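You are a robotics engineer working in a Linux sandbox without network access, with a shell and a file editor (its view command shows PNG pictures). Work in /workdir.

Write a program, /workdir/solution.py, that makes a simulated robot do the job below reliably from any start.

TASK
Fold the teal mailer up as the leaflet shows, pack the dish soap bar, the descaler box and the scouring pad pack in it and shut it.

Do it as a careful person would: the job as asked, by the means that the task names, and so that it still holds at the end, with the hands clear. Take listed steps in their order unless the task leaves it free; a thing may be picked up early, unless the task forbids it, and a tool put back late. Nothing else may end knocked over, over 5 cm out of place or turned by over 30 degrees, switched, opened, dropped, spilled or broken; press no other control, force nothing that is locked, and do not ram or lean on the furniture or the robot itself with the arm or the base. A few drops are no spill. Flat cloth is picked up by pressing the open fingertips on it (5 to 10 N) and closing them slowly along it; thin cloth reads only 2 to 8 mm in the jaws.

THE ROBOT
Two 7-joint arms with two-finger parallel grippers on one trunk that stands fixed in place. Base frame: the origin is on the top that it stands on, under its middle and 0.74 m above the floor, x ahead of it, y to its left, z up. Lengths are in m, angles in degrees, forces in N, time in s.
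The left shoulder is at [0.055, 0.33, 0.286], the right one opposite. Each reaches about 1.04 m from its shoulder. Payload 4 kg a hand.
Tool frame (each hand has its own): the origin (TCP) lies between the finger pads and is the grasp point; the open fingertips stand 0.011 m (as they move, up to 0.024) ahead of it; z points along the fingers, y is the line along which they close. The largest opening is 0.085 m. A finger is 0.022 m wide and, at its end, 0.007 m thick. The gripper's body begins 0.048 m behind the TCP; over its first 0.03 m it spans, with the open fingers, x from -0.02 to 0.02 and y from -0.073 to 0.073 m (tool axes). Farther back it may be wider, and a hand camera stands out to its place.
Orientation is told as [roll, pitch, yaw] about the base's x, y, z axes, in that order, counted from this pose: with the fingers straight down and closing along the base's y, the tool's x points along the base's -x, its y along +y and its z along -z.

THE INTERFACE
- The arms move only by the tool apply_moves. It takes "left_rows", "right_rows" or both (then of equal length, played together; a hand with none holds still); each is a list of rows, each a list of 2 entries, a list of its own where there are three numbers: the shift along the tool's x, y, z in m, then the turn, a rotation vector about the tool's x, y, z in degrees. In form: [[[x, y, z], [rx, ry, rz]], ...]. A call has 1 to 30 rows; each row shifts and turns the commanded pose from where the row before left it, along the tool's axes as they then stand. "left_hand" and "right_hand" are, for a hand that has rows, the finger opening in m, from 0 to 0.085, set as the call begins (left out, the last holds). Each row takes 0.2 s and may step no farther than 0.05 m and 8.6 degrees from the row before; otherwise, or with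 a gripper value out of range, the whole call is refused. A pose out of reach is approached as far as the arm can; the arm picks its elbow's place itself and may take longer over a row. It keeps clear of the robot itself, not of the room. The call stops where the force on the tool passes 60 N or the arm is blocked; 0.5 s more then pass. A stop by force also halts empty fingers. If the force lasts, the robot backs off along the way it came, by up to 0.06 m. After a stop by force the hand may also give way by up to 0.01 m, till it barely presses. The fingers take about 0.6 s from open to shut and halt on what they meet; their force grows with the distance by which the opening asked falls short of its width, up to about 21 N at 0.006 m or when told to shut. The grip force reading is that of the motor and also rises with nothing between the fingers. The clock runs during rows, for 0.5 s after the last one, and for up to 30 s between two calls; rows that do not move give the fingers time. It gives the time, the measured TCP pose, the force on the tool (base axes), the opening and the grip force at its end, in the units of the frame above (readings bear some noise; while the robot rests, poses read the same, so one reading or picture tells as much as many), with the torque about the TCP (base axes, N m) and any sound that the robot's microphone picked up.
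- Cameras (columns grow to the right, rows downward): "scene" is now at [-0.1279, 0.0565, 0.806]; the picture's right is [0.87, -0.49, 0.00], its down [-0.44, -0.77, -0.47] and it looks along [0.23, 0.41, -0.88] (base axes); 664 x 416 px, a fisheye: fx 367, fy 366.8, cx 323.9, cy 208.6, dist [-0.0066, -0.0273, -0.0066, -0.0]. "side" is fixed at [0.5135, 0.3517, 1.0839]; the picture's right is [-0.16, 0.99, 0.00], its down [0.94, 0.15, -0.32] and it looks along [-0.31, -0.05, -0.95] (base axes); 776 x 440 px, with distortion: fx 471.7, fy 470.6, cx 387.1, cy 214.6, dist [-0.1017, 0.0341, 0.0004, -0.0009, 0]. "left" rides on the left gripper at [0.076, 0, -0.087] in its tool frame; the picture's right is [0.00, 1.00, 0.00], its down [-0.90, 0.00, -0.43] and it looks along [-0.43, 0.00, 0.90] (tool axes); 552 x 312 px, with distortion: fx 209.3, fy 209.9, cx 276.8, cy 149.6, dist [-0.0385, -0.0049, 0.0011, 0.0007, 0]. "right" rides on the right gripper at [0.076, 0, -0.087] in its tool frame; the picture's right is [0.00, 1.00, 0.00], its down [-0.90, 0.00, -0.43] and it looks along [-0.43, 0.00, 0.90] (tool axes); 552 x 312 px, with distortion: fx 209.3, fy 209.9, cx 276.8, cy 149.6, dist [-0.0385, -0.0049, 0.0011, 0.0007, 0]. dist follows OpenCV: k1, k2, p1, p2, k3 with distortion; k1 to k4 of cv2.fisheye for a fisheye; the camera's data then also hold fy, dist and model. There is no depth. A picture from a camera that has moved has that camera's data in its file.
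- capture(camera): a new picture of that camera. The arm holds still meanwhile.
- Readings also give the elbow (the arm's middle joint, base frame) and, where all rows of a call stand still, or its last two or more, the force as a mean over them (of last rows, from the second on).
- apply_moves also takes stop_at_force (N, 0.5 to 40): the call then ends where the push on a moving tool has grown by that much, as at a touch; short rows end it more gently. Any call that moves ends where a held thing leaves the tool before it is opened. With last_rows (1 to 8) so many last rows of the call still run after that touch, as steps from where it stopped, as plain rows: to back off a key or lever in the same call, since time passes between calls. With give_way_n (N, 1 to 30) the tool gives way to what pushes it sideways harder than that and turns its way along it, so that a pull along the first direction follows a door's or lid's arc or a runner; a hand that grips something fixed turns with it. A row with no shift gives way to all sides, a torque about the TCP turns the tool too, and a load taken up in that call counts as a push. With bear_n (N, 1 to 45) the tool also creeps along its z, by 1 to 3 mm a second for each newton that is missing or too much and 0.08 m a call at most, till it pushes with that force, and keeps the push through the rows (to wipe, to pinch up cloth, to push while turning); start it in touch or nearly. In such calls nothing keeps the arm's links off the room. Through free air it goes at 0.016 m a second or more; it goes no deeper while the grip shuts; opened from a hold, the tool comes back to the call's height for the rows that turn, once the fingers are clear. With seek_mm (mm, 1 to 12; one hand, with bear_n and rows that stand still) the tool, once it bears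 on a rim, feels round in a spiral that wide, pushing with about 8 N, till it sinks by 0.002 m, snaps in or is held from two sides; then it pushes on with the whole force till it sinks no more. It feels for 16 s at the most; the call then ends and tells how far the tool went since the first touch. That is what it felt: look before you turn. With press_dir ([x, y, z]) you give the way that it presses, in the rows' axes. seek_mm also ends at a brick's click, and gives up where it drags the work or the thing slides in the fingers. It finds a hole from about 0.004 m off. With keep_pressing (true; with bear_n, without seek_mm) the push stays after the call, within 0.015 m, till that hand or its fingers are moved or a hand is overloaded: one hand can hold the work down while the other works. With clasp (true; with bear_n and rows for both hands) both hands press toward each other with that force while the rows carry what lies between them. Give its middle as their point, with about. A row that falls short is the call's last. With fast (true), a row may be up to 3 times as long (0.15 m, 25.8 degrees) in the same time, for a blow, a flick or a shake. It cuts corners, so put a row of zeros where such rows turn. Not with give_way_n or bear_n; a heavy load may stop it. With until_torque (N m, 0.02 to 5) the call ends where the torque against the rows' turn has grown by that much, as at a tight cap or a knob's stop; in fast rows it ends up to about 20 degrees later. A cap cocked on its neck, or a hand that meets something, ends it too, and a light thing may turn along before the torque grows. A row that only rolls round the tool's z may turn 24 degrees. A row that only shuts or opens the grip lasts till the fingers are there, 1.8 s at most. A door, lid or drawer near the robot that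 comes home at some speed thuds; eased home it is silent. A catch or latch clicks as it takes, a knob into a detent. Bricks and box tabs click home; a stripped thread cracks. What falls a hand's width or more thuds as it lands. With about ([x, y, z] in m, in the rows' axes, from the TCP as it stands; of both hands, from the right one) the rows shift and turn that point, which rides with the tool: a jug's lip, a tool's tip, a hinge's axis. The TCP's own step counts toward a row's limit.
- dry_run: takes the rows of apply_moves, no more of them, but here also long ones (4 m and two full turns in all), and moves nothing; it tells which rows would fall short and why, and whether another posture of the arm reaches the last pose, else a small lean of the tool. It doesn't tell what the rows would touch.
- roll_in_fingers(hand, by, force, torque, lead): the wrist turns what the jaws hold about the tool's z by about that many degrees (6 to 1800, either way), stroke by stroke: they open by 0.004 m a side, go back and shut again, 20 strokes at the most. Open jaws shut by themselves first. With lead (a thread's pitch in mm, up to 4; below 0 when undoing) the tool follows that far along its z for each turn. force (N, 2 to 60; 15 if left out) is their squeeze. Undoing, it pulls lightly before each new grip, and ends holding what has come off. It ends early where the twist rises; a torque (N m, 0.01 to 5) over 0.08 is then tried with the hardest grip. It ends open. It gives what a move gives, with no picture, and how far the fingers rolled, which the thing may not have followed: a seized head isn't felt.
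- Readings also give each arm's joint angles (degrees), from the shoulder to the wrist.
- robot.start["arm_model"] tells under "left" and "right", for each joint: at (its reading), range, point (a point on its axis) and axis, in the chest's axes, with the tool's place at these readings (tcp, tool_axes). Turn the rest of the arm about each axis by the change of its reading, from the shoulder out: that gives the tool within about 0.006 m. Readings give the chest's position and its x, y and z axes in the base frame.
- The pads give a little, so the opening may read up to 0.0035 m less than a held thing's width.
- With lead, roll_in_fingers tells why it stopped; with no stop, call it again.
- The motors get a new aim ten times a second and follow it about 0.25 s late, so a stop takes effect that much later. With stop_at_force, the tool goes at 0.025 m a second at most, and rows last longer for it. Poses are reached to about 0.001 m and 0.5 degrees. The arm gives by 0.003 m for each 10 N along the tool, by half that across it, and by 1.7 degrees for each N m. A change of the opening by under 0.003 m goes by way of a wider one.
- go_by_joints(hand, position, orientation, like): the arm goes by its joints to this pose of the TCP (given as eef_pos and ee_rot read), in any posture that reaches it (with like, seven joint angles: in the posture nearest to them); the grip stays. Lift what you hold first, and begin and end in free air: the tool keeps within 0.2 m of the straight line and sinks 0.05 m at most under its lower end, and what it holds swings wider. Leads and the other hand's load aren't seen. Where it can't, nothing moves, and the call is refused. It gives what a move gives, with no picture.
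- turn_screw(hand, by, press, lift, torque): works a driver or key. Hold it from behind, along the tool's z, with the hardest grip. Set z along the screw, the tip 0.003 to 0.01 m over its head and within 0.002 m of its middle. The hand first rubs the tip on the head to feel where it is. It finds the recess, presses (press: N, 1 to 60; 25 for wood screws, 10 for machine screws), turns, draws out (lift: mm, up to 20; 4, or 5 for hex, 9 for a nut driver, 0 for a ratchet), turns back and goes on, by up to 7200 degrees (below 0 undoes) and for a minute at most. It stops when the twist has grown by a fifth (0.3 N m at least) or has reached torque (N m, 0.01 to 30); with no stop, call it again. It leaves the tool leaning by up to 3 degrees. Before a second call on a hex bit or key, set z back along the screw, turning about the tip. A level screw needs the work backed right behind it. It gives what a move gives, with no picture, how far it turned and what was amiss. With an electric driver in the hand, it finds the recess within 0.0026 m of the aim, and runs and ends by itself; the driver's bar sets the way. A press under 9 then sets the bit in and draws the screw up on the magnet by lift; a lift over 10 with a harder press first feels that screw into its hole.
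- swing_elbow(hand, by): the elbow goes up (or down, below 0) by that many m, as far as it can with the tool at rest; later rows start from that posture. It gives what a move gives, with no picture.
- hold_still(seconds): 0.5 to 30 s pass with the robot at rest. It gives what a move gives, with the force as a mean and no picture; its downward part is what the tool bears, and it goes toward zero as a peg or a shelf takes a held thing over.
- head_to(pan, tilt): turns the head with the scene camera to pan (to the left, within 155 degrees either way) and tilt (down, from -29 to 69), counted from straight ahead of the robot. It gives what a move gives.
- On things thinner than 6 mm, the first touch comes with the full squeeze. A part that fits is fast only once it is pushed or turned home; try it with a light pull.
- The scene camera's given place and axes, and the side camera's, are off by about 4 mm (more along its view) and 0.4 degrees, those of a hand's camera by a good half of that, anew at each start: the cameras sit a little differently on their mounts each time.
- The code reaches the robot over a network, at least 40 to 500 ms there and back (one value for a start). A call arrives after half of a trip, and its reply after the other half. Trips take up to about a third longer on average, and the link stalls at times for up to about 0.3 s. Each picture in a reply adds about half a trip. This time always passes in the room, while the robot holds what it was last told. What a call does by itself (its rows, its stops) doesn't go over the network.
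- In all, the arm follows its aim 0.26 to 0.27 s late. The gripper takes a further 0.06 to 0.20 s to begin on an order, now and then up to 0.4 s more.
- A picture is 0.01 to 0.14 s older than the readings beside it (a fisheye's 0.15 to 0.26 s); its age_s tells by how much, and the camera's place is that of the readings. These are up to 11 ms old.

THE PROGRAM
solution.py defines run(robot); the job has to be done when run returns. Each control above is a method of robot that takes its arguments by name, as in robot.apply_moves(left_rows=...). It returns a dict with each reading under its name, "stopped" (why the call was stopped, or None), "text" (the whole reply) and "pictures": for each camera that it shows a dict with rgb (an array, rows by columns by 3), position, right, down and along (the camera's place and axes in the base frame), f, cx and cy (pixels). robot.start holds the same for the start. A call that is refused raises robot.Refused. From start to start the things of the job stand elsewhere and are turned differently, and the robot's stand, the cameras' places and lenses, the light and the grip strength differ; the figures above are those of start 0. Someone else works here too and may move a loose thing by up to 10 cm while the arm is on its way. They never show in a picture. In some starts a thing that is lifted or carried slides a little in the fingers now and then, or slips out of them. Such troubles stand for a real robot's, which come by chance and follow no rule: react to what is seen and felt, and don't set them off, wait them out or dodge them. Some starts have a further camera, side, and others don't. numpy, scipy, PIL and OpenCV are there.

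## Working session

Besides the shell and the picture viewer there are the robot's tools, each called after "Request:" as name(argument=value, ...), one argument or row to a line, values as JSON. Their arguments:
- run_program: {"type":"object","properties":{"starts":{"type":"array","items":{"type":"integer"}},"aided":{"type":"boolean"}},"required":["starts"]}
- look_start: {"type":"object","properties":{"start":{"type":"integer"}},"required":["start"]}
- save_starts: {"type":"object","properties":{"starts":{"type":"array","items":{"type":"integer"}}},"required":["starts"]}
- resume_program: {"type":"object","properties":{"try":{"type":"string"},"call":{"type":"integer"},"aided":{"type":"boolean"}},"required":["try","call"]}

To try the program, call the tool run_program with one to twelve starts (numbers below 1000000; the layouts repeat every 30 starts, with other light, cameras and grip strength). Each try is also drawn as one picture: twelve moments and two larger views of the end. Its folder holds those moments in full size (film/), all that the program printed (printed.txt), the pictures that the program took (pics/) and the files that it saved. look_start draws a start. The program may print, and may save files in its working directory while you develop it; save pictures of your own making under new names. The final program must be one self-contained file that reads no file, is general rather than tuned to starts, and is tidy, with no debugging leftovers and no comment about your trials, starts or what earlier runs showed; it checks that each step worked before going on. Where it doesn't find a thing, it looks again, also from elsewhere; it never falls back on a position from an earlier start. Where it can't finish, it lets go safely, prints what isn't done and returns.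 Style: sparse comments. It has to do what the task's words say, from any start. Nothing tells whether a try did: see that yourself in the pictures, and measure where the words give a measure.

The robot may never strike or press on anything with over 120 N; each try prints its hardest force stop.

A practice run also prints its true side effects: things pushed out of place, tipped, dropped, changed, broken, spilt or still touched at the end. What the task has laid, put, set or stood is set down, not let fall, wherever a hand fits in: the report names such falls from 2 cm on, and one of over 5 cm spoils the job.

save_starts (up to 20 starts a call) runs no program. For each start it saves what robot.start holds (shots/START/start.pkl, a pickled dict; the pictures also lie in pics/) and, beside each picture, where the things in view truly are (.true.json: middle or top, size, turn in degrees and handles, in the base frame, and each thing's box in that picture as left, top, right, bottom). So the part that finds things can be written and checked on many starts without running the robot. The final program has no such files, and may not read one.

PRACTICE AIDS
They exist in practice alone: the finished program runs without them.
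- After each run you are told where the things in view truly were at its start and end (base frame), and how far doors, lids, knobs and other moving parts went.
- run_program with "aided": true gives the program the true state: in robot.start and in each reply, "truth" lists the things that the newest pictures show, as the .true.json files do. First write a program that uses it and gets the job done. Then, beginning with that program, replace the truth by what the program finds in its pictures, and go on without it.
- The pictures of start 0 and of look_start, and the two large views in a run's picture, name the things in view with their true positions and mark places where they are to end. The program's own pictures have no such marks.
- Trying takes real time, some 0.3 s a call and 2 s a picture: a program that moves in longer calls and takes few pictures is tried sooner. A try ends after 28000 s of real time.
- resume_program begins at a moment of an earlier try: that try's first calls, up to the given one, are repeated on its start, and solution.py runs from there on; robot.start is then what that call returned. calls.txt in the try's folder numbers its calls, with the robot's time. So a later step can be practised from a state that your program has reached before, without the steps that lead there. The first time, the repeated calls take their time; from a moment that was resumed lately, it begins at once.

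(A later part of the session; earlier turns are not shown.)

View /workdir/v/a.png

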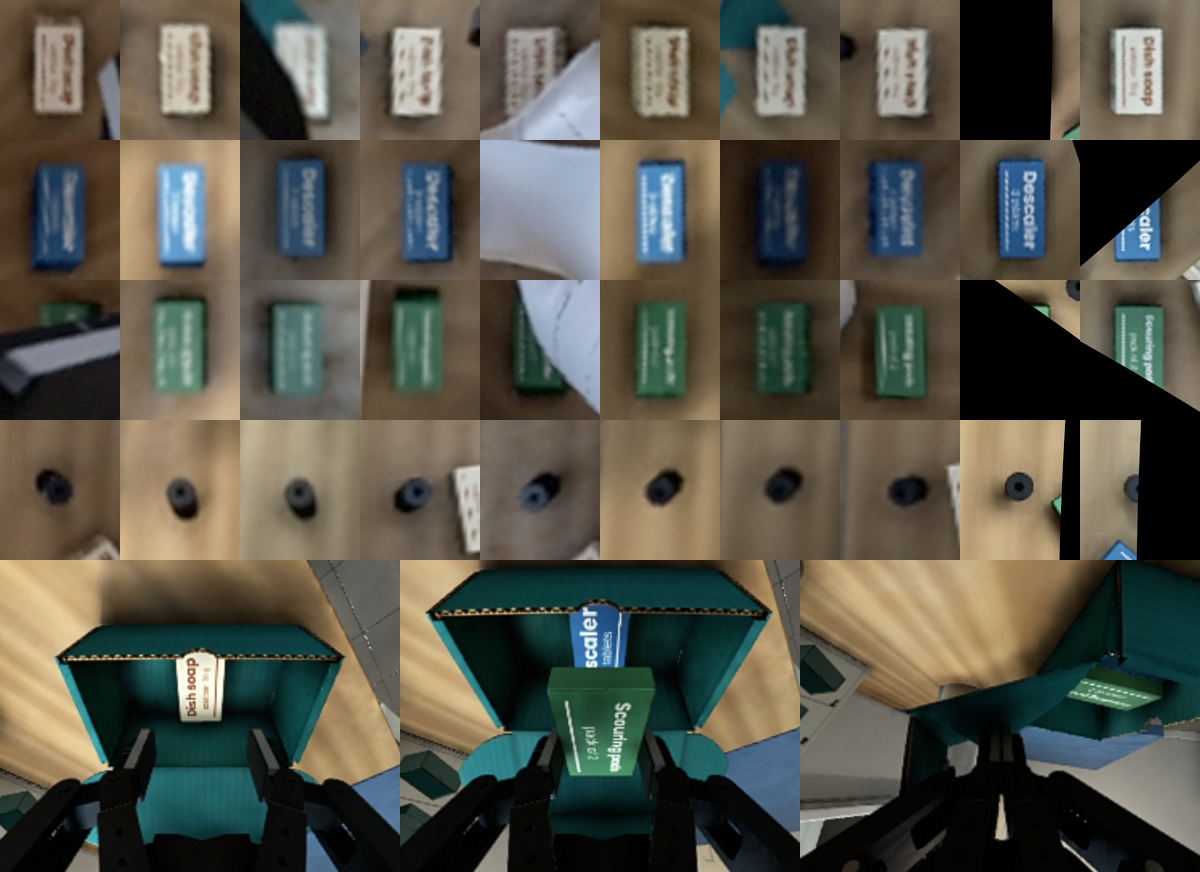

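```bash
cd /workdir && wc -l src/*.py dev/*.py && cat src/a_core.py
```

```text
   430 src/a_core.py
   231 src/b_plan.py
   230 src/c_steps.py
    71 dev/aid.py
    35 dev/cam.py
     3 dev/e0.py
    15 dev/e1.py
    18 dev/e10.py
    18 dev/e11.py
    26 dev/e12.py
    14 dev/e13.py
    16 dev/e14.py
    14 dev/e15.py
    12 dev/e16.py
    13 dev/e17.py
    14 dev/e18.py
     8 dev/e19.py
    20 dev/e2.py
     6 dev/e20.py
     8 dev/e21.py
     8 dev/e22.py
    10 dev/e23.py
     7 dev/e24.py
     5 dev/e25.py
     9 dev/e26.py
     9 dev/e27.py
     6 dev/e28.py
     9 dev/e29.py
    12 dev/e3.py
    32 dev/e4.py
     9 dev/e5.py
    17 dev/e6.py
    12 dev/e7.py
    18 dev/e8.py
    14 dev/e9.py
    43 dev/fake.py
     3 dev/film.py
    32 dev/kin.py
    22 dev/lay.py
    91 dev/lib0.py
    66 dev/lib1.py
    50 dev/old_aid.py
   343 dev/old_core.py
    19 dev/pics.py
     6 dev/rd.py
    37 dev/steps.py
     9 dev/summ.py
  2100 total
"""Folds the teal mailer, packs the three goods into it and shuts it."""
import cv2
import numpy as np
from scipy.ndimage import uniform_filter1d
from scipy.optimize import least_squares
from scipy.spatial import cKDTree
from scipy.spatial.transform import Rotation

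HANDS = ("left", "right")
UP = np.array([0.0, 0.0, 1.0])
DOWNWARD = np.diag([-1.0, 1.0, -1.0])
TIP = 0.024


class Trouble(Exception):
    """A step could not be done."""


def sin(a):
    return np.sin(np.radians(a))


def cos(a):
    return np.cos(np.radians(a))


def wrap(a):
    return (a + 180) % 360 - 180


def heading(v):
    return np.degrees(np.arctan2(v[..., 1], v[..., 0]))


def norm(v):
    return np.linalg.norm(v, axis=-1)


def unit(v):
    v = np.asarray(v, float)
    return v / np.maximum(norm(v), 1e-12)[..., None]


def vec(*parts):
    return np.stack(np.broadcast_arrays(*parts), -1).astype(float)


def rot(vector):
    vector = np.asarray(vector, float)
    return Rotation.from_rotvec(vector.reshape(-1, 3), degrees=True).as_matrix().reshape(*vector.shape, 3)


def frame(origin, axes=np.eye(3)):
    origin = np.asarray(origin, float)
    T = np.zeros(np.broadcast_shapes(origin.shape[:-1], axes.shape[:-2]) + (4, 4))
    T[..., :3, :3], T[..., :3, 3], T[..., 3, 3] = axes, origin, 1
    return T


def lying(place):
    place = np.asarray(place, float)
    return frame(place * [1, 1, 0], rot(place * [0, 0, 1]))


def apply(T, points):
    return np.asarray(points) @ np.swapaxes(T[..., :3, :3], -1, -2) + T[..., None, :3, 3]


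def turn_between(a, b):
    return Rotation.from_matrix(a[:3, :3].T @ b[:3, :3]).as_rotvec(degrees=True)


def between(a, b, step, angle=6):
    shift, turn = (b - a)[:3, 3], turn_between(a, b)
    n = int(np.ceil(max(norm(shift) / step, norm(turn) / angle, 1)))
    t = np.arange(1, n + 1)[:, None] / n
    return frame(a[:3, 3] + shift * t, a[:3, :3] @ rot(turn * t))


def hand_at(point, lean=(0, 0), camera=0, by=(0, 0, TIP)):
    """The pose with the tool's point `by` on a point (mm), the wrist leaning so and the camera on that side."""
    lean = np.asarray(lean, float)
    R = rot(vec(-lean[..., 1], lean[..., 0], 0)) @ rot(vec(0, 0, np.add(camera, 180))) @ DOWNWARD
    return frame(np.asarray(point) / 1000 - R @ by, R)


def poke(point, normal, lean, camera):
    """The pose in which the shut fingertips touch a face with this outward normal."""
    pose = hand_at(point, lean, camera)
    return frame(normal * (np.abs(normal @ pose[:3, :2]) @ [0.011, 0.0065])) @ pose


def other(hand):
    return HANDS[hand == "left"]


# ---------------------------------------------------------------- the mailer
# Flat blank in mm: u to the right, v towards the lid. name: parent, hinge point, hinge axis, outline.

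def blank():
    def band(u, v0, v1):
        return [(-u, v0), (u, v0), (u, v1), (-u, v1)]

    panels = {
        "base": (None, (0, 0), (1, 0), band(93.4, -52.5, 52.5)),
        "front": ("base", (0, -52.5), (-1, 0), band(90, -125, -52.5)),
        "back": ("base", (0, 52.5), (1, 0), band(90, 52.5, 125)),
        "lid": ("back", (0, 125), (1, 0), band(82, 125, 227)),
        "tuck": ("lid", (0, 227), (1, 0), band(80, 227, 292)),
    }
    ear = [(90, 56), (136.6, 56), (136.6, 107), (113, 121.5), (90, 121.5)]
    halves = {
        "front ear": ("front", 90, [(u, -v) for u, v in ear[::-1]]),
        "back ear": ("back", 90, ear),
        "wing": ("lid", 82, [(82, 128), (120, 143), (144, 172), (144, 198), (120, 218), (82, 225)]),
        "side": ("base", 93.4, [(93.4, -53.5), (166.3, -53.5), (166.3, 53.5), (93.4, 53.5)]),
        "top": ("side", 166.3, [(166.3, -53.5), (173.1, -53.5), (173.1, 53.5), (166.3, 53.5)]),
        "inner": ("top", 173.1, [(173.1, -49), (243, -46.5), (243, 46.5), (173.1, 49)]),
    }
    for s in (1, -1):
        for name, (parent, hinge, outline) in halves.items():
            panels[name, s] = ((parent, s) if parent in halves else parent, (s * hinge, 0), (0, -s),
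                               [(s * u, v) for u, v in outline[::s]])
    return panels


def scatter(outline, step=18):
    corners = np.array(outline, np.float32)
    rim = [a + (b - a) * t for a, b in zip(corners, np.roll(corners, -1, 0))
           for t in np.arange(0, 1, 1 / np.ceil(norm(b - a) / step))]
    (u0, v0), (u1, v1) = corners.min(0), corners.max(0)
    inside = [(u, v) for u in np.arange(u0, u1, step) for v in np.arange(v0, v1, step)
              if cv2.pointPolygonTest(corners, (float(u), float(v)), True) > step / 3]
    return np.array(rim + inside)


PANELS = blank()
SPOTS = {name: scatter(panel[3]) for name, panel in PANELS.items()}


class Mailer:
    """Where the mailer lies and how far each crease is bent."""

    def __init__(self, place, folds=None):
        self.place = np.array(place, float)
        self.folds = dict.fromkeys(PANELS, 0.0) | (folds or {})
        self.frame = lying(self.place)
        self.axes = self.frame[:3, :3]

    def bent(self, folds):
        return Mailer(self.place, self.folds | folds)

    def moved(self, place):
        return Mailer(place, self.folds)

    def at(self, u, v, z):
        return self.frame[:3, 3] + self.axes @ [u, v, z] / 1000

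    def local(self, point):
        return (point - self.frame[:3, 3]) @ self.axes * 1000

    def frames(self):
        frames = {None: self.frame @ frame([0, 0, 0.0015])}
        for name, (parent, hinge, axis, _) in PANELS.items():
            bend, hinge = rot(np.r_[axis, 0] * self.folds[name]), np.r_[hinge, 0] / 1000
            frames[name] = frames[parent] @ frame(hinge - bend @ hinge, bend)
        return frames

    def cloud(self, names=PANELS, above=0.008):
        frames = self.frames()
        points = np.vstack([apply(frames[n], vec(*SPOTS[n].T, 0) / 1000) for n in names])
        return points[points[:, 2] > above]


class Thing:
    """A block that lies on the table."""

    def __init__(self, place, size):
        self.place, self.size = np.array(place, float), np.array(size, float)

    def cloud(self):
        spots = vec(*np.meshgrid(np.linspace(-0.5, 0.5, 5), [-0.5, 0, 0.5], [0.1, 1])).reshape(-1, 3)
        return apply(lying(self.place), spots * self.size)


# ---------------------------------------------------------------- the arms, as chains of spheres

SHOULDER = {"left": np.array([0.06, 0.33, 0.286]), "right": np.array([0.06, -0.33, 0.286])}
UPPER_ARM, FOREARM, WRIST = 0.421, 0.314, 0.31
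SENSE = {"left": np.ones(7), "right": np.array([-1, 1, -1, 1, -1, 1, -1])}
STOPS = np.array([165, 120, 165, 141, 165, 112, 165])
HAND = np.array([[0, 0, 0.014, 0.011], [0, 0, -0.008, 0.014], [0, 0.015, -0.035, 0.02], [0, -0.015, -0.035, 0.02],
                 [0, 0.045, -0.07, 0.026], [0, -0.045, -0.07, 0.026], [0, 0, -0.085, 0.04], [0.078, 0, -0.1, 0.034],
                 [0.05, 0, -0.18, 0.04]] + [[0, 0, -z, 0.047] for z in (0.12, 0.17, 0.22, 0.27, WRIST)])
RADII = np.r_[HAND[:, 3], [0.05] * 9]
COLUMNS = {"left": (0.06, 0.33, 0, 0.27, 0.048), "right": (0.06, -0.33, 0, 0.27, 0.048),
           "foot": (0, 0, 0, 0.08, 0.05), "mast": (-0.02, 0, 0, 0.75, 0.04), "head": (0, 0, 0.82, 0.82, 0.13)}


def clearance(centres, spheres):
    """For each pose, the gap between the arm's spheres and other spheres."""
    square = (centres ** 2).sum(-1)[..., None] - 2 * centres @ np.swapaxes(spheres[..., :3], -1, -2)
    square += (spheres[..., None, :, :3] ** 2).sum(-1)
    gaps = (np.sqrt(np.maximum(square, 0)) - spheres[..., None, :, 3]).min(-1)
    return (gaps - RADII[:centres.shape[-2]]).min(-1)


def clearance_to_points(centres, points, first=0):
    if not len(points):
        return np.ones(centres.shape[:-2])
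    gaps = cKDTree(points).query(centres[..., first:, :], distance_upper_bound=0.25)[0]
    return (np.minimum(gaps, 0.25) - RADII[first:centres.shape[-2]]).min(-1)


def posture(hand, path):
    """Joint angles along a path, with the elbow up and the wrist flipped only where it would near its stops."""
    R = path[..., :3, :3]
    to_wrist = path[..., :3, 3] - WRIST * R[..., 2] - SHOULDER[hand]
    reach = np.clip(norm(to_wrist), 0.11, 0.734)
    pan = heading(to_wrist)
    bend = np.degrees(np.arccos((reach ** 2 - UPPER_ARM ** 2 - FOREARM ** 2) / (2 * UPPER_ARM * FOREARM)))
    dip = np.degrees(np.arccos(unit(to_wrist)[..., 2]) - np.arcsin(FOREARM * sin(bend) / reach))
    fore, across = vec(cos(pan) * sin(dip + bend), sin(pan) * sin(dip + bend), cos(dip + bend)), vec(-sin(pan), cos(pan), 0)
    M = np.stack([np.cross(across, fore), across, fore], -2) @ R
    raw = heading(M[..., :, 2])
    twist = np.unwrap(raw, period=180)
    roll = np.unwrap(raw - twist - heading(M[..., 2, :]), period=360)
    nod = np.degrees(np.arccos(np.clip(M[..., 2, 2], -1, 1))) * cos(twist - raw)

    def centred(a):
        return a - 360 * np.round((a.max(-1) + a.min(-1)) / 720)[..., None]

    one, two = (vec(-pan, dip, 0, bend, centred(twist + flip), nod * cos(flip), centred(roll + flip)) for flip in (0, 180))
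    strain = [(np.abs(q[..., 4::2]) - [20, 0]).max((-1, -2), keepdims=True, initial=150) + (q[..., -1:, 5:6] < 0) for q in (one, two)]
    return np.where(strain[0] <= strain[1], one, two)


def arm_centres(hand, pose, elbow):
    grip = apply(pose, HAND[:, :3])
    wrist = grip[..., -1, :]
    links = ([wrist + (elbow - wrist) * t for t in (0.2, 0.4, 0.6, 0.8, 1)]
             + [elbow + (SHOULDER[hand] - elbow) * t for t in (0.15, 0.3, 0.45, 0.6)])
    return np.concatenate([grip, np.stack(links, -2)], -2)


def forward(hand, joints):
    """The tool's pose and the elbow at these joint angles."""
    q = np.moveaxis(np.asarray(joints, float), -1, 0)
    upper = rot(vec(0, 0, -q[0])) @ rot(vec(0, q[1], 0))
    fore = upper @ rot(vec(0, 0, q[2])) @ rot(vec(0, q[3], 0))
    tool = fore @ rot(vec(0, 0, q[4])) @ rot(vec(0, q[5], 0)) @ rot(vec(0, 0, q[6] + 180))
    elbow = SHOULDER[hand] + UPPER_ARM * upper[..., 2]
    return frame(elbow + FOREARM * fore[..., 2] + WRIST * tool[..., 2], tool), elbow


def arm_at(hand, joints):
    return arm_centres(hand, *forward(hand, joints))


def own_room(hand, centres):
    x, y, z = np.moveaxis(centres, -1, 0).astype(np.float32, order="C")
    gaps = [(z - RADII)[..., 4:].min(-1) + 0.01]
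    for name, (a, b, low, high, radius) in COLUMNS.items():
        gap = np.sqrt((x - a) ** 2 + (y - b) ** 2 + (z - z.clip(low, high)) ** 2) - RADII
        gaps.append(gap[..., :len(HAND) if name == hand else None].min(-1) - radius)
    return np.min(gaps, 0)


def arm_shape(hand, path):
    """Sphere centres of the arm along a path, and how much room (m) it has to its limits in each pose."""
    q = posture(hand, path)
    elbow = SHOULDER[hand] + UPPER_ARM * vec(cos(q[..., 0]) * sin(q[..., 1]), -sin(q[..., 0]) * sin(q[..., 1]), cos(q[..., 1]))
    centres = arm_centres(hand, path, elbow)
    reach = norm(centres[..., len(HAND) - 1, :] - SHOULDER[hand])
    spare = ([185, 115, 165] - np.abs(q[..., 4:])).min(-1)
    return centres, np.min([reach - 0.25, 0.725 - reach, spare * 0.002, own_room(hand, centres)], 0)


def as_spheres(centres):
    return vec(*np.moveaxis(centres, -1, 0), RADII[:centres.shape[-2]])


class Arms:
    """Moves the two arms by absolute poses."""

    def __init__(self, robot):
        self.robot, self.reading = robot, robot.start
        self.aim = {h: self.pose(h) for h in HANDS}

    def pose(self, hand):
        R = Rotation.from_euler("xyz", self.reading[hand + "_ee_rot"], degrees=True).as_matrix()
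        return frame(self.reading[hand + "_eef_pos"], R @ DOWNWARD)

    def joints(self, hand):
        return SENSE[hand] * self.reading[hand + "_joint angles"]

    def spheres(self, hand):
        return as_spheres(arm_centres(hand, self.pose(hand), np.array(self.reading[hand + "_elbow"])))

    def force(self, hand):
        return np.array(self.reading.get(hand + "_mean force", self.reading[hand + "_wrist_force"]))

    def opening(self, hand):
        return self.reading[hand + "_gripper_width"]

    def play(self, paths, grips=None, **options):
        """Plays one pose a row for each hand given. Tells whether it ran to the end."""
        count = max(map(len, paths.values()))
        rows = {}
        for hand, path in paths.items():
            path = [self.aim[hand]] + list(path) + [path[-1]] * (count - len(path))
            rows[hand] = [[((b - a)[:3, 3] @ a[:3, :3]).tolist(), turn_between(a, b).tolist()]
                          for a, b in zip(path, path[1:])]
            self.aim[hand] = path[-1]
        grips = {hand + "_hand": float(g) for hand, g in (grips or {}).items() if g is not None}
        for i in range(0, count, 30):
            self.reading = self.robot.apply_moves(
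                **{hand + "_rows": r[i:i + 30] for hand, r in rows.items()}, **grips, **options)
            grips = {}
            if self.reading["stopped"]:
                break
        stopped = self.reading["stopped"]
        for hand in paths:
            pose, aim = self.pose(hand), self.aim[hand]
            if stopped or "bear_n" in options:
                self.aim[hand] = pose
            elif max(norm((pose - aim)[:3, 3]) / 0.015, norm(turn_between(pose, aim)) / 8) > 1 and norm(self.force(hand)) < 5:
                self.aim[hand] = pose
                raise Trouble(f"the {hand} arm fell short of its aim")
        if stopped and ("limit" in stopped or "blocked" in stopped):
            raise Trouble(stopped)
        return not stopped

    def follow(self, hand, stations, step=0.012, angle=6, grip=None, **options):
        stations = [self.aim[hand]] + list(stations)
        path = [pose for a, b in zip(stations, stations[1:]) for pose in between(a, b, step, angle)]
        return self.play({hand: path}, {hand: grip}, **options)

    def shift(self, hand, by, step=0.012, **options):
        return self.follow(hand, [frame(by) @ self.aim[hand]], step, **options)

    def wait(self, hand, rows=4, grip=None, **options):
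        return self.play({hand: [self.aim[hand]] * rows}, {hand: grip}, **options)

    def feel(self, hand, by, force=3, step=0.001):
        """Tells whether the hand touched something on this way."""
        return not self.shift(hand, by, step, stop_at_force=force)

    def swing(self, hand, joints, pose=None, splits=2):
        """Goes by the joints; a refused leg is halved, and at last followed in rows."""
        pose = forward(hand, joints)[0] if pose is None else pose
        angles = Rotation.from_matrix(pose[:3, :3] @ DOWNWARD).as_euler("xyz", degrees=True)
        try:
            self.reading = self.robot.go_by_joints(hand=hand, position=pose[:3, 3].tolist(),
                                                   orientation=angles.tolist(), like=(SENSE[hand] * joints).tolist())
        except self.robot.Refused:
            if not splits:
                return self.follow(hand, [*forward(hand, np.linspace(self.joints(hand), joints, 6))[0][1:-1], pose], 0.03, 8)
            self.swing(hand, (self.joints(hand) + joints) / 2, None, splits - 1)
            return self.swing(hand, joints, pose, splits - 1)
        self.aim[hand] = self.pose(hand) if self.reading["stopped"] else pose
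        if self.reading["stopped"]:
            raise Trouble(self.reading["stopped"])

    def gaps(self, hand, centres, points):
        return np.stack([clearance(centres, self.spheres(other(hand))), clearance_to_points(centres, points),
                         centres[..., 0, 2] - 0.03, own_room(hand, centres) + 0.015], -1)

    def way_out(self, hand, pose, points):
        """A pose in free air that a straight move joins to this one."""
        ways = unit([UP, -pose[:3, 2]] + [[cos(a), sin(a), z] for a in range(0, 360, 30) for z in (0.25, 1, 2.5)])
        lengths = np.arange(0, 0.2, 0.015)
        poses = frame(ways[:, None] * lengths[:, None]) @ pose
        centres, room = arm_shape(hand, poses)
        gaps = np.minimum(np.concatenate([self.gaps(hand, centres, points), room[..., None] + 0.06], -1), 0.07)
        squeeze = np.maximum.accumulate(np.maximum(np.minimum(gaps[:, :1], 0.02) - gaps, 0).max(-1), 1)
        return poses.reshape(-1, 4, 4)[np.argmax(gaps.min(-1) - 5 * squeeze - 0.05 * lengths)]

    def ease(self, hand):
        """Takes a downward push off."""
        for _ in range(4):
            push = self.force(hand)[2]
            if push < 4:
                break
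            self.aim[hand] = self.pose(hand)
            self.shift(hand, UP * min(0.0004 * push + 0.002, 0.014), 0.007)
            self.aim[hand] = self.pose(hand)

    def leave(self, hand, points):
        self.ease(hand)
        self.follow(hand, [self.way_out(hand, self.aim[hand], points)], 0.03)

    def travel(self, hand, path, points, grip=None):
        """Goes round the other arm, the mast and these points to where a path begins, in a posture that suits it."""
        self.leave(hand, points)
        if self.opening(hand) > 0.01:
            self.wait(hand, 1, 0)
        entry = self.way_out(hand, path[0], points)
        start, end = self.joints(hand), posture(hand, np.array([entry, *path]))[0]
        wanted = np.minimum(self.gaps(hand, arm_at(hand, [start, end]), points).min(0) - 0.005, [0.03, 0.06, 0.03, 0.03])

        def lack(vias):
            stops = np.array([start, *vias, end])
            legs = arm_at(hand, np.linspace(stops[:-1], stops[1:], 20))
            tips = legs[..., 0, :]
            return max((wanted - self.gaps(hand, legs, points)).max(), (tips[[0, -1]].min(0) - tips)[..., 2].max() - 0.04,
                       norm(tips - np.linspace(tips[0], tips[-1], 20)).max() - 0.17)

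        rng = np.random.default_rng(0)
        best = lack([]), []
        for count in (1, 2, 2, 3, 3):
            vias = np.linspace(start, end, count + 2)[1:-1]
            least = lack(vias)
            for _ in range(120):
                if best[0] <= 0:
                    break
                trial = np.clip(vias + rng.normal(0, rng.choice([4, 10, 20]), vias.shape), -STOPS, STOPS)
                least, vias = min((least, vias), (lack(trial), trial), key=lambda way: way[0])
                best = min(best, (least, vias), key=lambda way: way[0])
        if best[0] > 0.02:
            raise Trouble(f"no free way for the {hand} arm")
        for a, b in zip([start, *best[1]], [*best[1], end]):
            line = np.linspace(a, b, 21)[1:]
            need = np.cumsum(np.abs(b - a).max() / 20 / np.interp(self.gaps(hand, arm_at(hand, line), points)[:, 1], [0.04, 0.2], [18, 90]))
            legs = int(np.ceil(need[-1]))
            for via in line[np.searchsorted(need, need[-1] * np.arange(1, legs) / legs)]:
                self.swing(hand, via)
            self.swing(hand, b, entry if b is end else None)
        way_in = (entry - path[0])[:3, 3]
        self.follow(hand, [entry] * 2 + [frame(way_in * t) @ path[0] for t in (0.2, 0.06, 0)], 0.025, grip=grip)
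```

```bash
cd /workdir && cat src/b_plan.py
```

```text
# ---------------------------------------------------------------- where to work

ORIGIN = (0, 0, 0)
POSTS = np.array([[0, 0, 0], [0.06, 0.33, 0], [0.06, -0.33, 0]])
HANDLES = np.array([hand_at((u, -52.5, 38), (lean, 0), camera)
                    for u, lean in ((-45, -28), (-45, 0), (45, 0), (45, 28)) for camera in (0, 180)])
GRIPS = [(hand, hold) for hand in HANDS for hold in HANDLES]
MOVES = [(axis, way) for axis in (1, 2, 3) for way in (1, -1)]
REGRIP = 25


def pressing(points):
    leans = [(0, 0)] + [(lean * cos(a), lean * sin(a)) for lean in (18, 36) for a in range(0, 360, 45)]
    choices = [(point, lean, camera) for point in points for lean in leans for camera in range(0, 360, 90)]
    return hand_at(*map(np.array, zip(*choices)))


def thinned(path, count=7):
    return path[np.unique(np.linspace(0, len(path) - 1, count).round().astype(int))]


def cramped(room):
    return np.where(room > 0, 2500 * np.maximum(0.025 - room, 0), np.inf)


def spread(cost, toll):
    """Least cost of sliding the mailer to each place of a grid, for each hand and grip."""
    while True:
        nearer = np.min([np.roll(cost, way, axis) for axis, way in MOVES], 0)
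        better = np.minimum(cost, np.minimum(nearer, cost.min(0) + REGRIP) + toll)
        if (better == cost).all():
            return cost
        cost = better


def legs_to(cost, node):
    """The cheapest way to a node as (grip, cells) legs."""
    legs = [(node[0], [node[1:]])]
    while True:
        nearer = min((tuple((node + way * np.eye(4, dtype=int)[axis]) % cost.shape) for axis, way in MOVES),
                     key=cost.__getitem__)
        regripped = (cost[(slice(None), *node[1:])].argmin(), *node[1:])
        if min(cost[nearer], cost[regripped] + REGRIP) >= cost[node]:
            return [leg for leg in legs if len(leg[1]) > 1]
        node = nearer if cost[nearer] <= cost[regripped] + REGRIP else regripped
        if node[0] != legs[0][0]:
            legs.insert(0, (node[0], []))
        legs[0][1].insert(0, node[1:])


class Bench:
    """Keeps track of what lies where, and brings the mailer and the hands into place for a step."""

    def __init__(self, robot):
        self.robot, self.arms = robot, Arms(robot)
        self.mailer = self.table = self.holder = self.hold = None
        self.things, self.walls = {}, np.zeros((0, 3))

    def clutter(self, but=None):
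        return np.vstack([self.walls] + [thing.cloud() for name, thing in self.things.items() if name != but])

    def obstacles(self, but=None):
        return np.vstack([self.mailer.cloud(), self.clutter(but)])

    def on_table(self, points):
        return -(points[..., :2] @ self.table[:, :2].T + self.table[:, 2]).max(-1)

    def make_way(self, hand, spheres):
        """Takes an idle arm clear of these spheres."""
        arms, points = self.arms, self.obstacles()
        if clearance(arms.spheres(hand)[:, :3], spheres) > 0.04:
            return
        side = np.sign(SHOULDER[hand][1])
        spots = np.array([(x, side * y, z) for x in (250, 350, 450, 550) for y in range(50, 700, 100) for z in (250, 380)])
        poses = hand_at(spots, (0, 0), heading(spots / 1000 - SHOULDER[hand]))[:, None]
        centres, room = (x[:, 0] for x in arm_shape(hand, poses))
        gaps = np.min([clearance(centres, np.vstack([spheres, arms.spheres(other(hand))])),
                       clearance_to_points(centres, points)], 0)
        merit = np.minimum(gaps, 0.12) - 0.1 * norm(poses[:, 0, :3, 3] - arms.pose(hand)[:3, 3])
        arms.travel(hand, poses[np.argmax(np.where(room > 0.02, merit, -9))], points)

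    def reach(self, hand, path, grip=0, points=None):
        if self.holder == hand:
            self.let_go()
        if self.holder is None:
            self.make_way(other(hand), as_spheres(arm_shape(hand, thinned(path))[0]).reshape(-1, 4))
        self.arms.travel(hand, path, self.obstacles() if points is None else points, grip)

    def let_go(self):
        hand, arms = self.holder, self.arms
        self.holder = self.hold = None
        if hand:
            arms.ease(hand)
            if arms.opening(hand) > 0.0015:
                arms.wait(hand, 3, 0.04)
                arms.shift(hand, -0.062 * arms.aim[hand][:3, 2], 0.02)
            arms.leave(hand, self.obstacles())

    def pinch(self, hand, path, aside=(0, 0, 0)):
        """Takes hold of card from its edge; aside is where that edge may be off the grip's plane."""
        arms = self.arms
        above = frame(self.mailer.axes @ aside) @ path[0] @ frame([[0, 0, -0.058], [0, 0, -0.015]])
        self.reach(hand, np.vstack([above, path]), 0.075)
        arms.follow(hand, [above[1], path[0]])
        arms.wait(hand, 4, 0)
        if not 0.0015 < arms.opening(hand) < 0.006:
            raise Trouble("the fingers did not get hold of the card")

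    def take_handle(self, hand, hold, places):
        if self.holder != hand or not np.allclose(self.hold, hold):
            self.let_go()
            self.pinch(hand, lying(places) @ hold, (0, -0.011, 0))
            self.holder, self.hold = hand, hold
            self.mailer = self.mailer.bent({"front": 90})

    def hold_down(self, hand, hold):
        pose = self.mailer.frame @ hold
        self.let_go()
        self.reach(hand, np.array([frame(0.008 * UP) @ pose]))
        self.arms.wait(hand, 10, bear_n=30, keep_pressing=True, press_dir=(-pose[2, :3]).tolist())
        self.holder, self.hold = hand, hold

    def carry(self, hand, hold, places):
        places = vec(*places.T[:2], np.unwrap(places[:, 2], period=360))
        places = np.vstack([places[:1]] * 2 + [places] + [places[-1:]] * 2).repeat(3, 0)
        places = np.vstack([places[0], uniform_filter1d(places, 9, axis=0)[5:-4]])
        if self.holder != hand:
            self.let_go()
        some = thinned(places, 12)
        swept = np.vstack([self.mailer.moved(place).cloud()[::3] for place in some])
        self.make_way(other(hand), np.vstack([as_spheres(arm_shape(hand, lying(some) @ hold)[0]).reshape(-1, 4), vec(*swept.T, 0)]))
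        self.take_handle(hand, hold, places)
        if not self.arms.play({hand: lying(places) @ hold}):
            raise Trouble("the mailer slipped out of the fingers")
        self.mailer = self.mailer.moved(places[-1])

    def room_at(self, places, folds=None):
        """How far the mailer would be from other things, the robot's posts and the table's edge."""
        shape, into = self.mailer.bent(folds or {}).moved(ORIGIN), np.linalg.inv(lying(places))

        def gap(own, points):
            return cKDTree(own).query(apply(into, points), distance_upper_bound=0.1)[0].min(-1, initial=1)

        foot = apply(lying(places), [(u, v, 0) for u in (-0.07, 0.07) for v in (-0.02, 0.055)])
        return np.min([gap(shape.cloud(above=-1), self.clutter()) - 0.012, gap(shape.cloud() * [1, 1, 0], POSTS) - 0.065,
                       self.on_table(foot).min(-1)], 0)

    def free_places(self):
        """A grid of places through the present one, and how much room the mailer has in each."""
        x, y, yaw = self.mailer.place
        xs, ys = (at + 0.025 * np.arange(min((low - at) // 0.025, -2), max((high - at) // 0.025, 2) + 1)
                  for at, low, high in ((x, 0.1, 0.5), (y, -0.48, 0.15)))
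        places = vec(*np.meshgrid(xs, ys, yaw + np.arange(0, 360, 12), indexing="ij"))
        here = (np.abs(xs - x).argmin(), np.abs(ys - y).argmin(), 0)
        room = self.room_at(places)
        if room[here] < 0.005:
            beside = np.maximum(norm(places[..., :2] - [x, y]), 0.002 * np.abs(wrap(places[..., 2] - yaw)))
            room = np.maximum(room, np.minimum(room - room[here] - 0.2 * beside + 0.008, 0.005))
        room[[0, -1]] = room[:, [0, -1]] = -1
        return places, room, here

    def sliding_costs(self, movable):
        places, room, here = self.free_places()
        cost, toll = np.full((2, len(GRIPS)) + room.shape, np.inf, np.float32)
        for i, (hand, hold) in enumerate(GRIPS):
            cost[i][here] = 0 if self.holder == hand and np.allclose(self.hold, hold) else REGRIP
            if movable:
                poses = (lying(places[room > 0]) @ hold)[:, None]
                q = posture(hand, poses)
                spare = np.where((np.abs(q[..., 4]) < 120) & (q[..., 5] > 15), arm_shape(hand, poses)[1], -1)[:, 0]
                toll[i][room > 0] = 1 + cramped(np.minimum(spare, room[room > 0])) / 20
        return places, spread(cost, toll), here

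    def set_up(self, stages, holds=None, suits=None, hands=HANDS, movable=True):
        """Slides the mailer to where a hand can follow one path of each stage while the other has one of the holds.

        Tells that hand, the number of its path in each stage, and the hold.
        """
        places, cost, here = self.sliding_costs(movable)
        cells = np.argwhere(np.isfinite(cost.min(0)) & (suits(places) if suits else True))
        frames, fares = lying(places[tuple(cells.T)]), cost[(slice(None), *cells.T)] + 10 * (cells != here).any(-1)
        if holds is HANDLES:
            fares = [fares[[grip[0] != hand for grip in GRIPS]] for hand in hands]
        else:
            fares = [fares.min(0, keepdims=True) * (cells != here).any(-1)] * len(hands)
        rough = [np.min([np.max([arm_shape(hand, frames[:, None] @ thinned(path, 5))[1].min(-1) for path in stage], 0)
                         for stage in stages], 0) for hand in hands]
        bounds = np.min(fares, 1) + cramped(np.array(rough))
        least, best, clutter = np.inf, None, self.clutter()
        for h, c in zip(*np.unravel_index(np.argsort(bounds, None)[:1500], bounds.shape)):
            if bounds[h, c] >= least - 3:
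                break
            hand = hands[h]
            shapes = [[arm_shape(hand, frames[c] @ path) for path in stage] for stage in stages]
            picks = [np.argmax([min(spare.min(), 0.04) for _, spare in stage]) for stage in shapes]
            centres, spare = map(np.concatenate, zip(*(stage[i] for stage, i in zip(shapes, picks))))
            totals = fares[h][:, c] + cramped(min(spare.min(), clearance_to_points(centres, clutter).min() + 0.005))
            if holds is not None and totals.min() < least:
                holding, spare = (x[:, 0] for x in arm_shape(other(hand), (frames[c] @ holds)[:, None]))
                spare = [spare, clearance(holding, as_spheres(centres[::2]).reshape(-1, 4)), clearance_to_points(holding, clutter)]
                totals = totals + cramped(np.min(spare, 0)) + 20 * (1 + holds[:, 2, 2])
            if totals.min() < least:
                least, best = totals.min(), (hand, picks, tuple(cells[c]), totals.argmin())
        if best is None:
            raise Trouble("no place where the hands can do the step")
        hand, picks, cell, index = best
        grip = HANDS.index(other(hand)) * len(HANDLES) + index if holds is HANDLES else cost[(slice(None), *cell)].argmin()
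        for i, leg in legs_to(cost, (grip, *cell)):
            self.carry(*GRIPS[i], places[tuple(np.transpose(leg))])
        if holds is HANDLES:
            self.take_handle(other(hand), holds[index], [self.mailer.place])
        return hand, picks, None if holds is None else holds[index]

    def haul_path(self, hand, starts, ends, but):
        """The lowest good way for a held thing from one of these poses to its partner, and that pair's number."""
        points, t = self.obstacles(but), np.linspace(0, 1, 25)[:, None]
        vias = vec(*np.meshgrid(np.arange(0.1, 0.75, 0.1), np.arange(-0.4, 0.65, 0.1)), 0).reshape(-1, 1, 3)
        ways = []
        for i, (a, b) in enumerate(zip(starts, ends)):
            line = (1 - t) ** 2 * a[:3, 3] + 2 * t * (1 - t) * vias + t ** 2 * b[:3, 3]
            below = np.where(norm(line[..., None, :2] - points[:, :2]) < 0.095, points[:, 2], 0).max(-1)
            line[..., 2] = a[2, 3] + below + 0.015
            paths = frame(line, a[:3, :3] @ rot(turn_between(a, b) * t))
            centres, room = arm_shape(hand, paths)
            cost = (cramped(np.minimum(room, clearance_to_points(centres, points, 4)).min(-1)) + 300 * below.mean(-1)
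                    + 30 * norm(np.diff(line, axis=1)).sum(-1) + 600 * np.maximum(0.06 - self.on_table(line), 0).mean(-1))
            ways.append((cost.min() + 100 * (1 + a[2, 2]), i, paths[cost.argmin()]))
        cost, i, path = min(ways, default=(np.inf, None, None))
        return (i, path) if cost < np.inf else (None, None)
```

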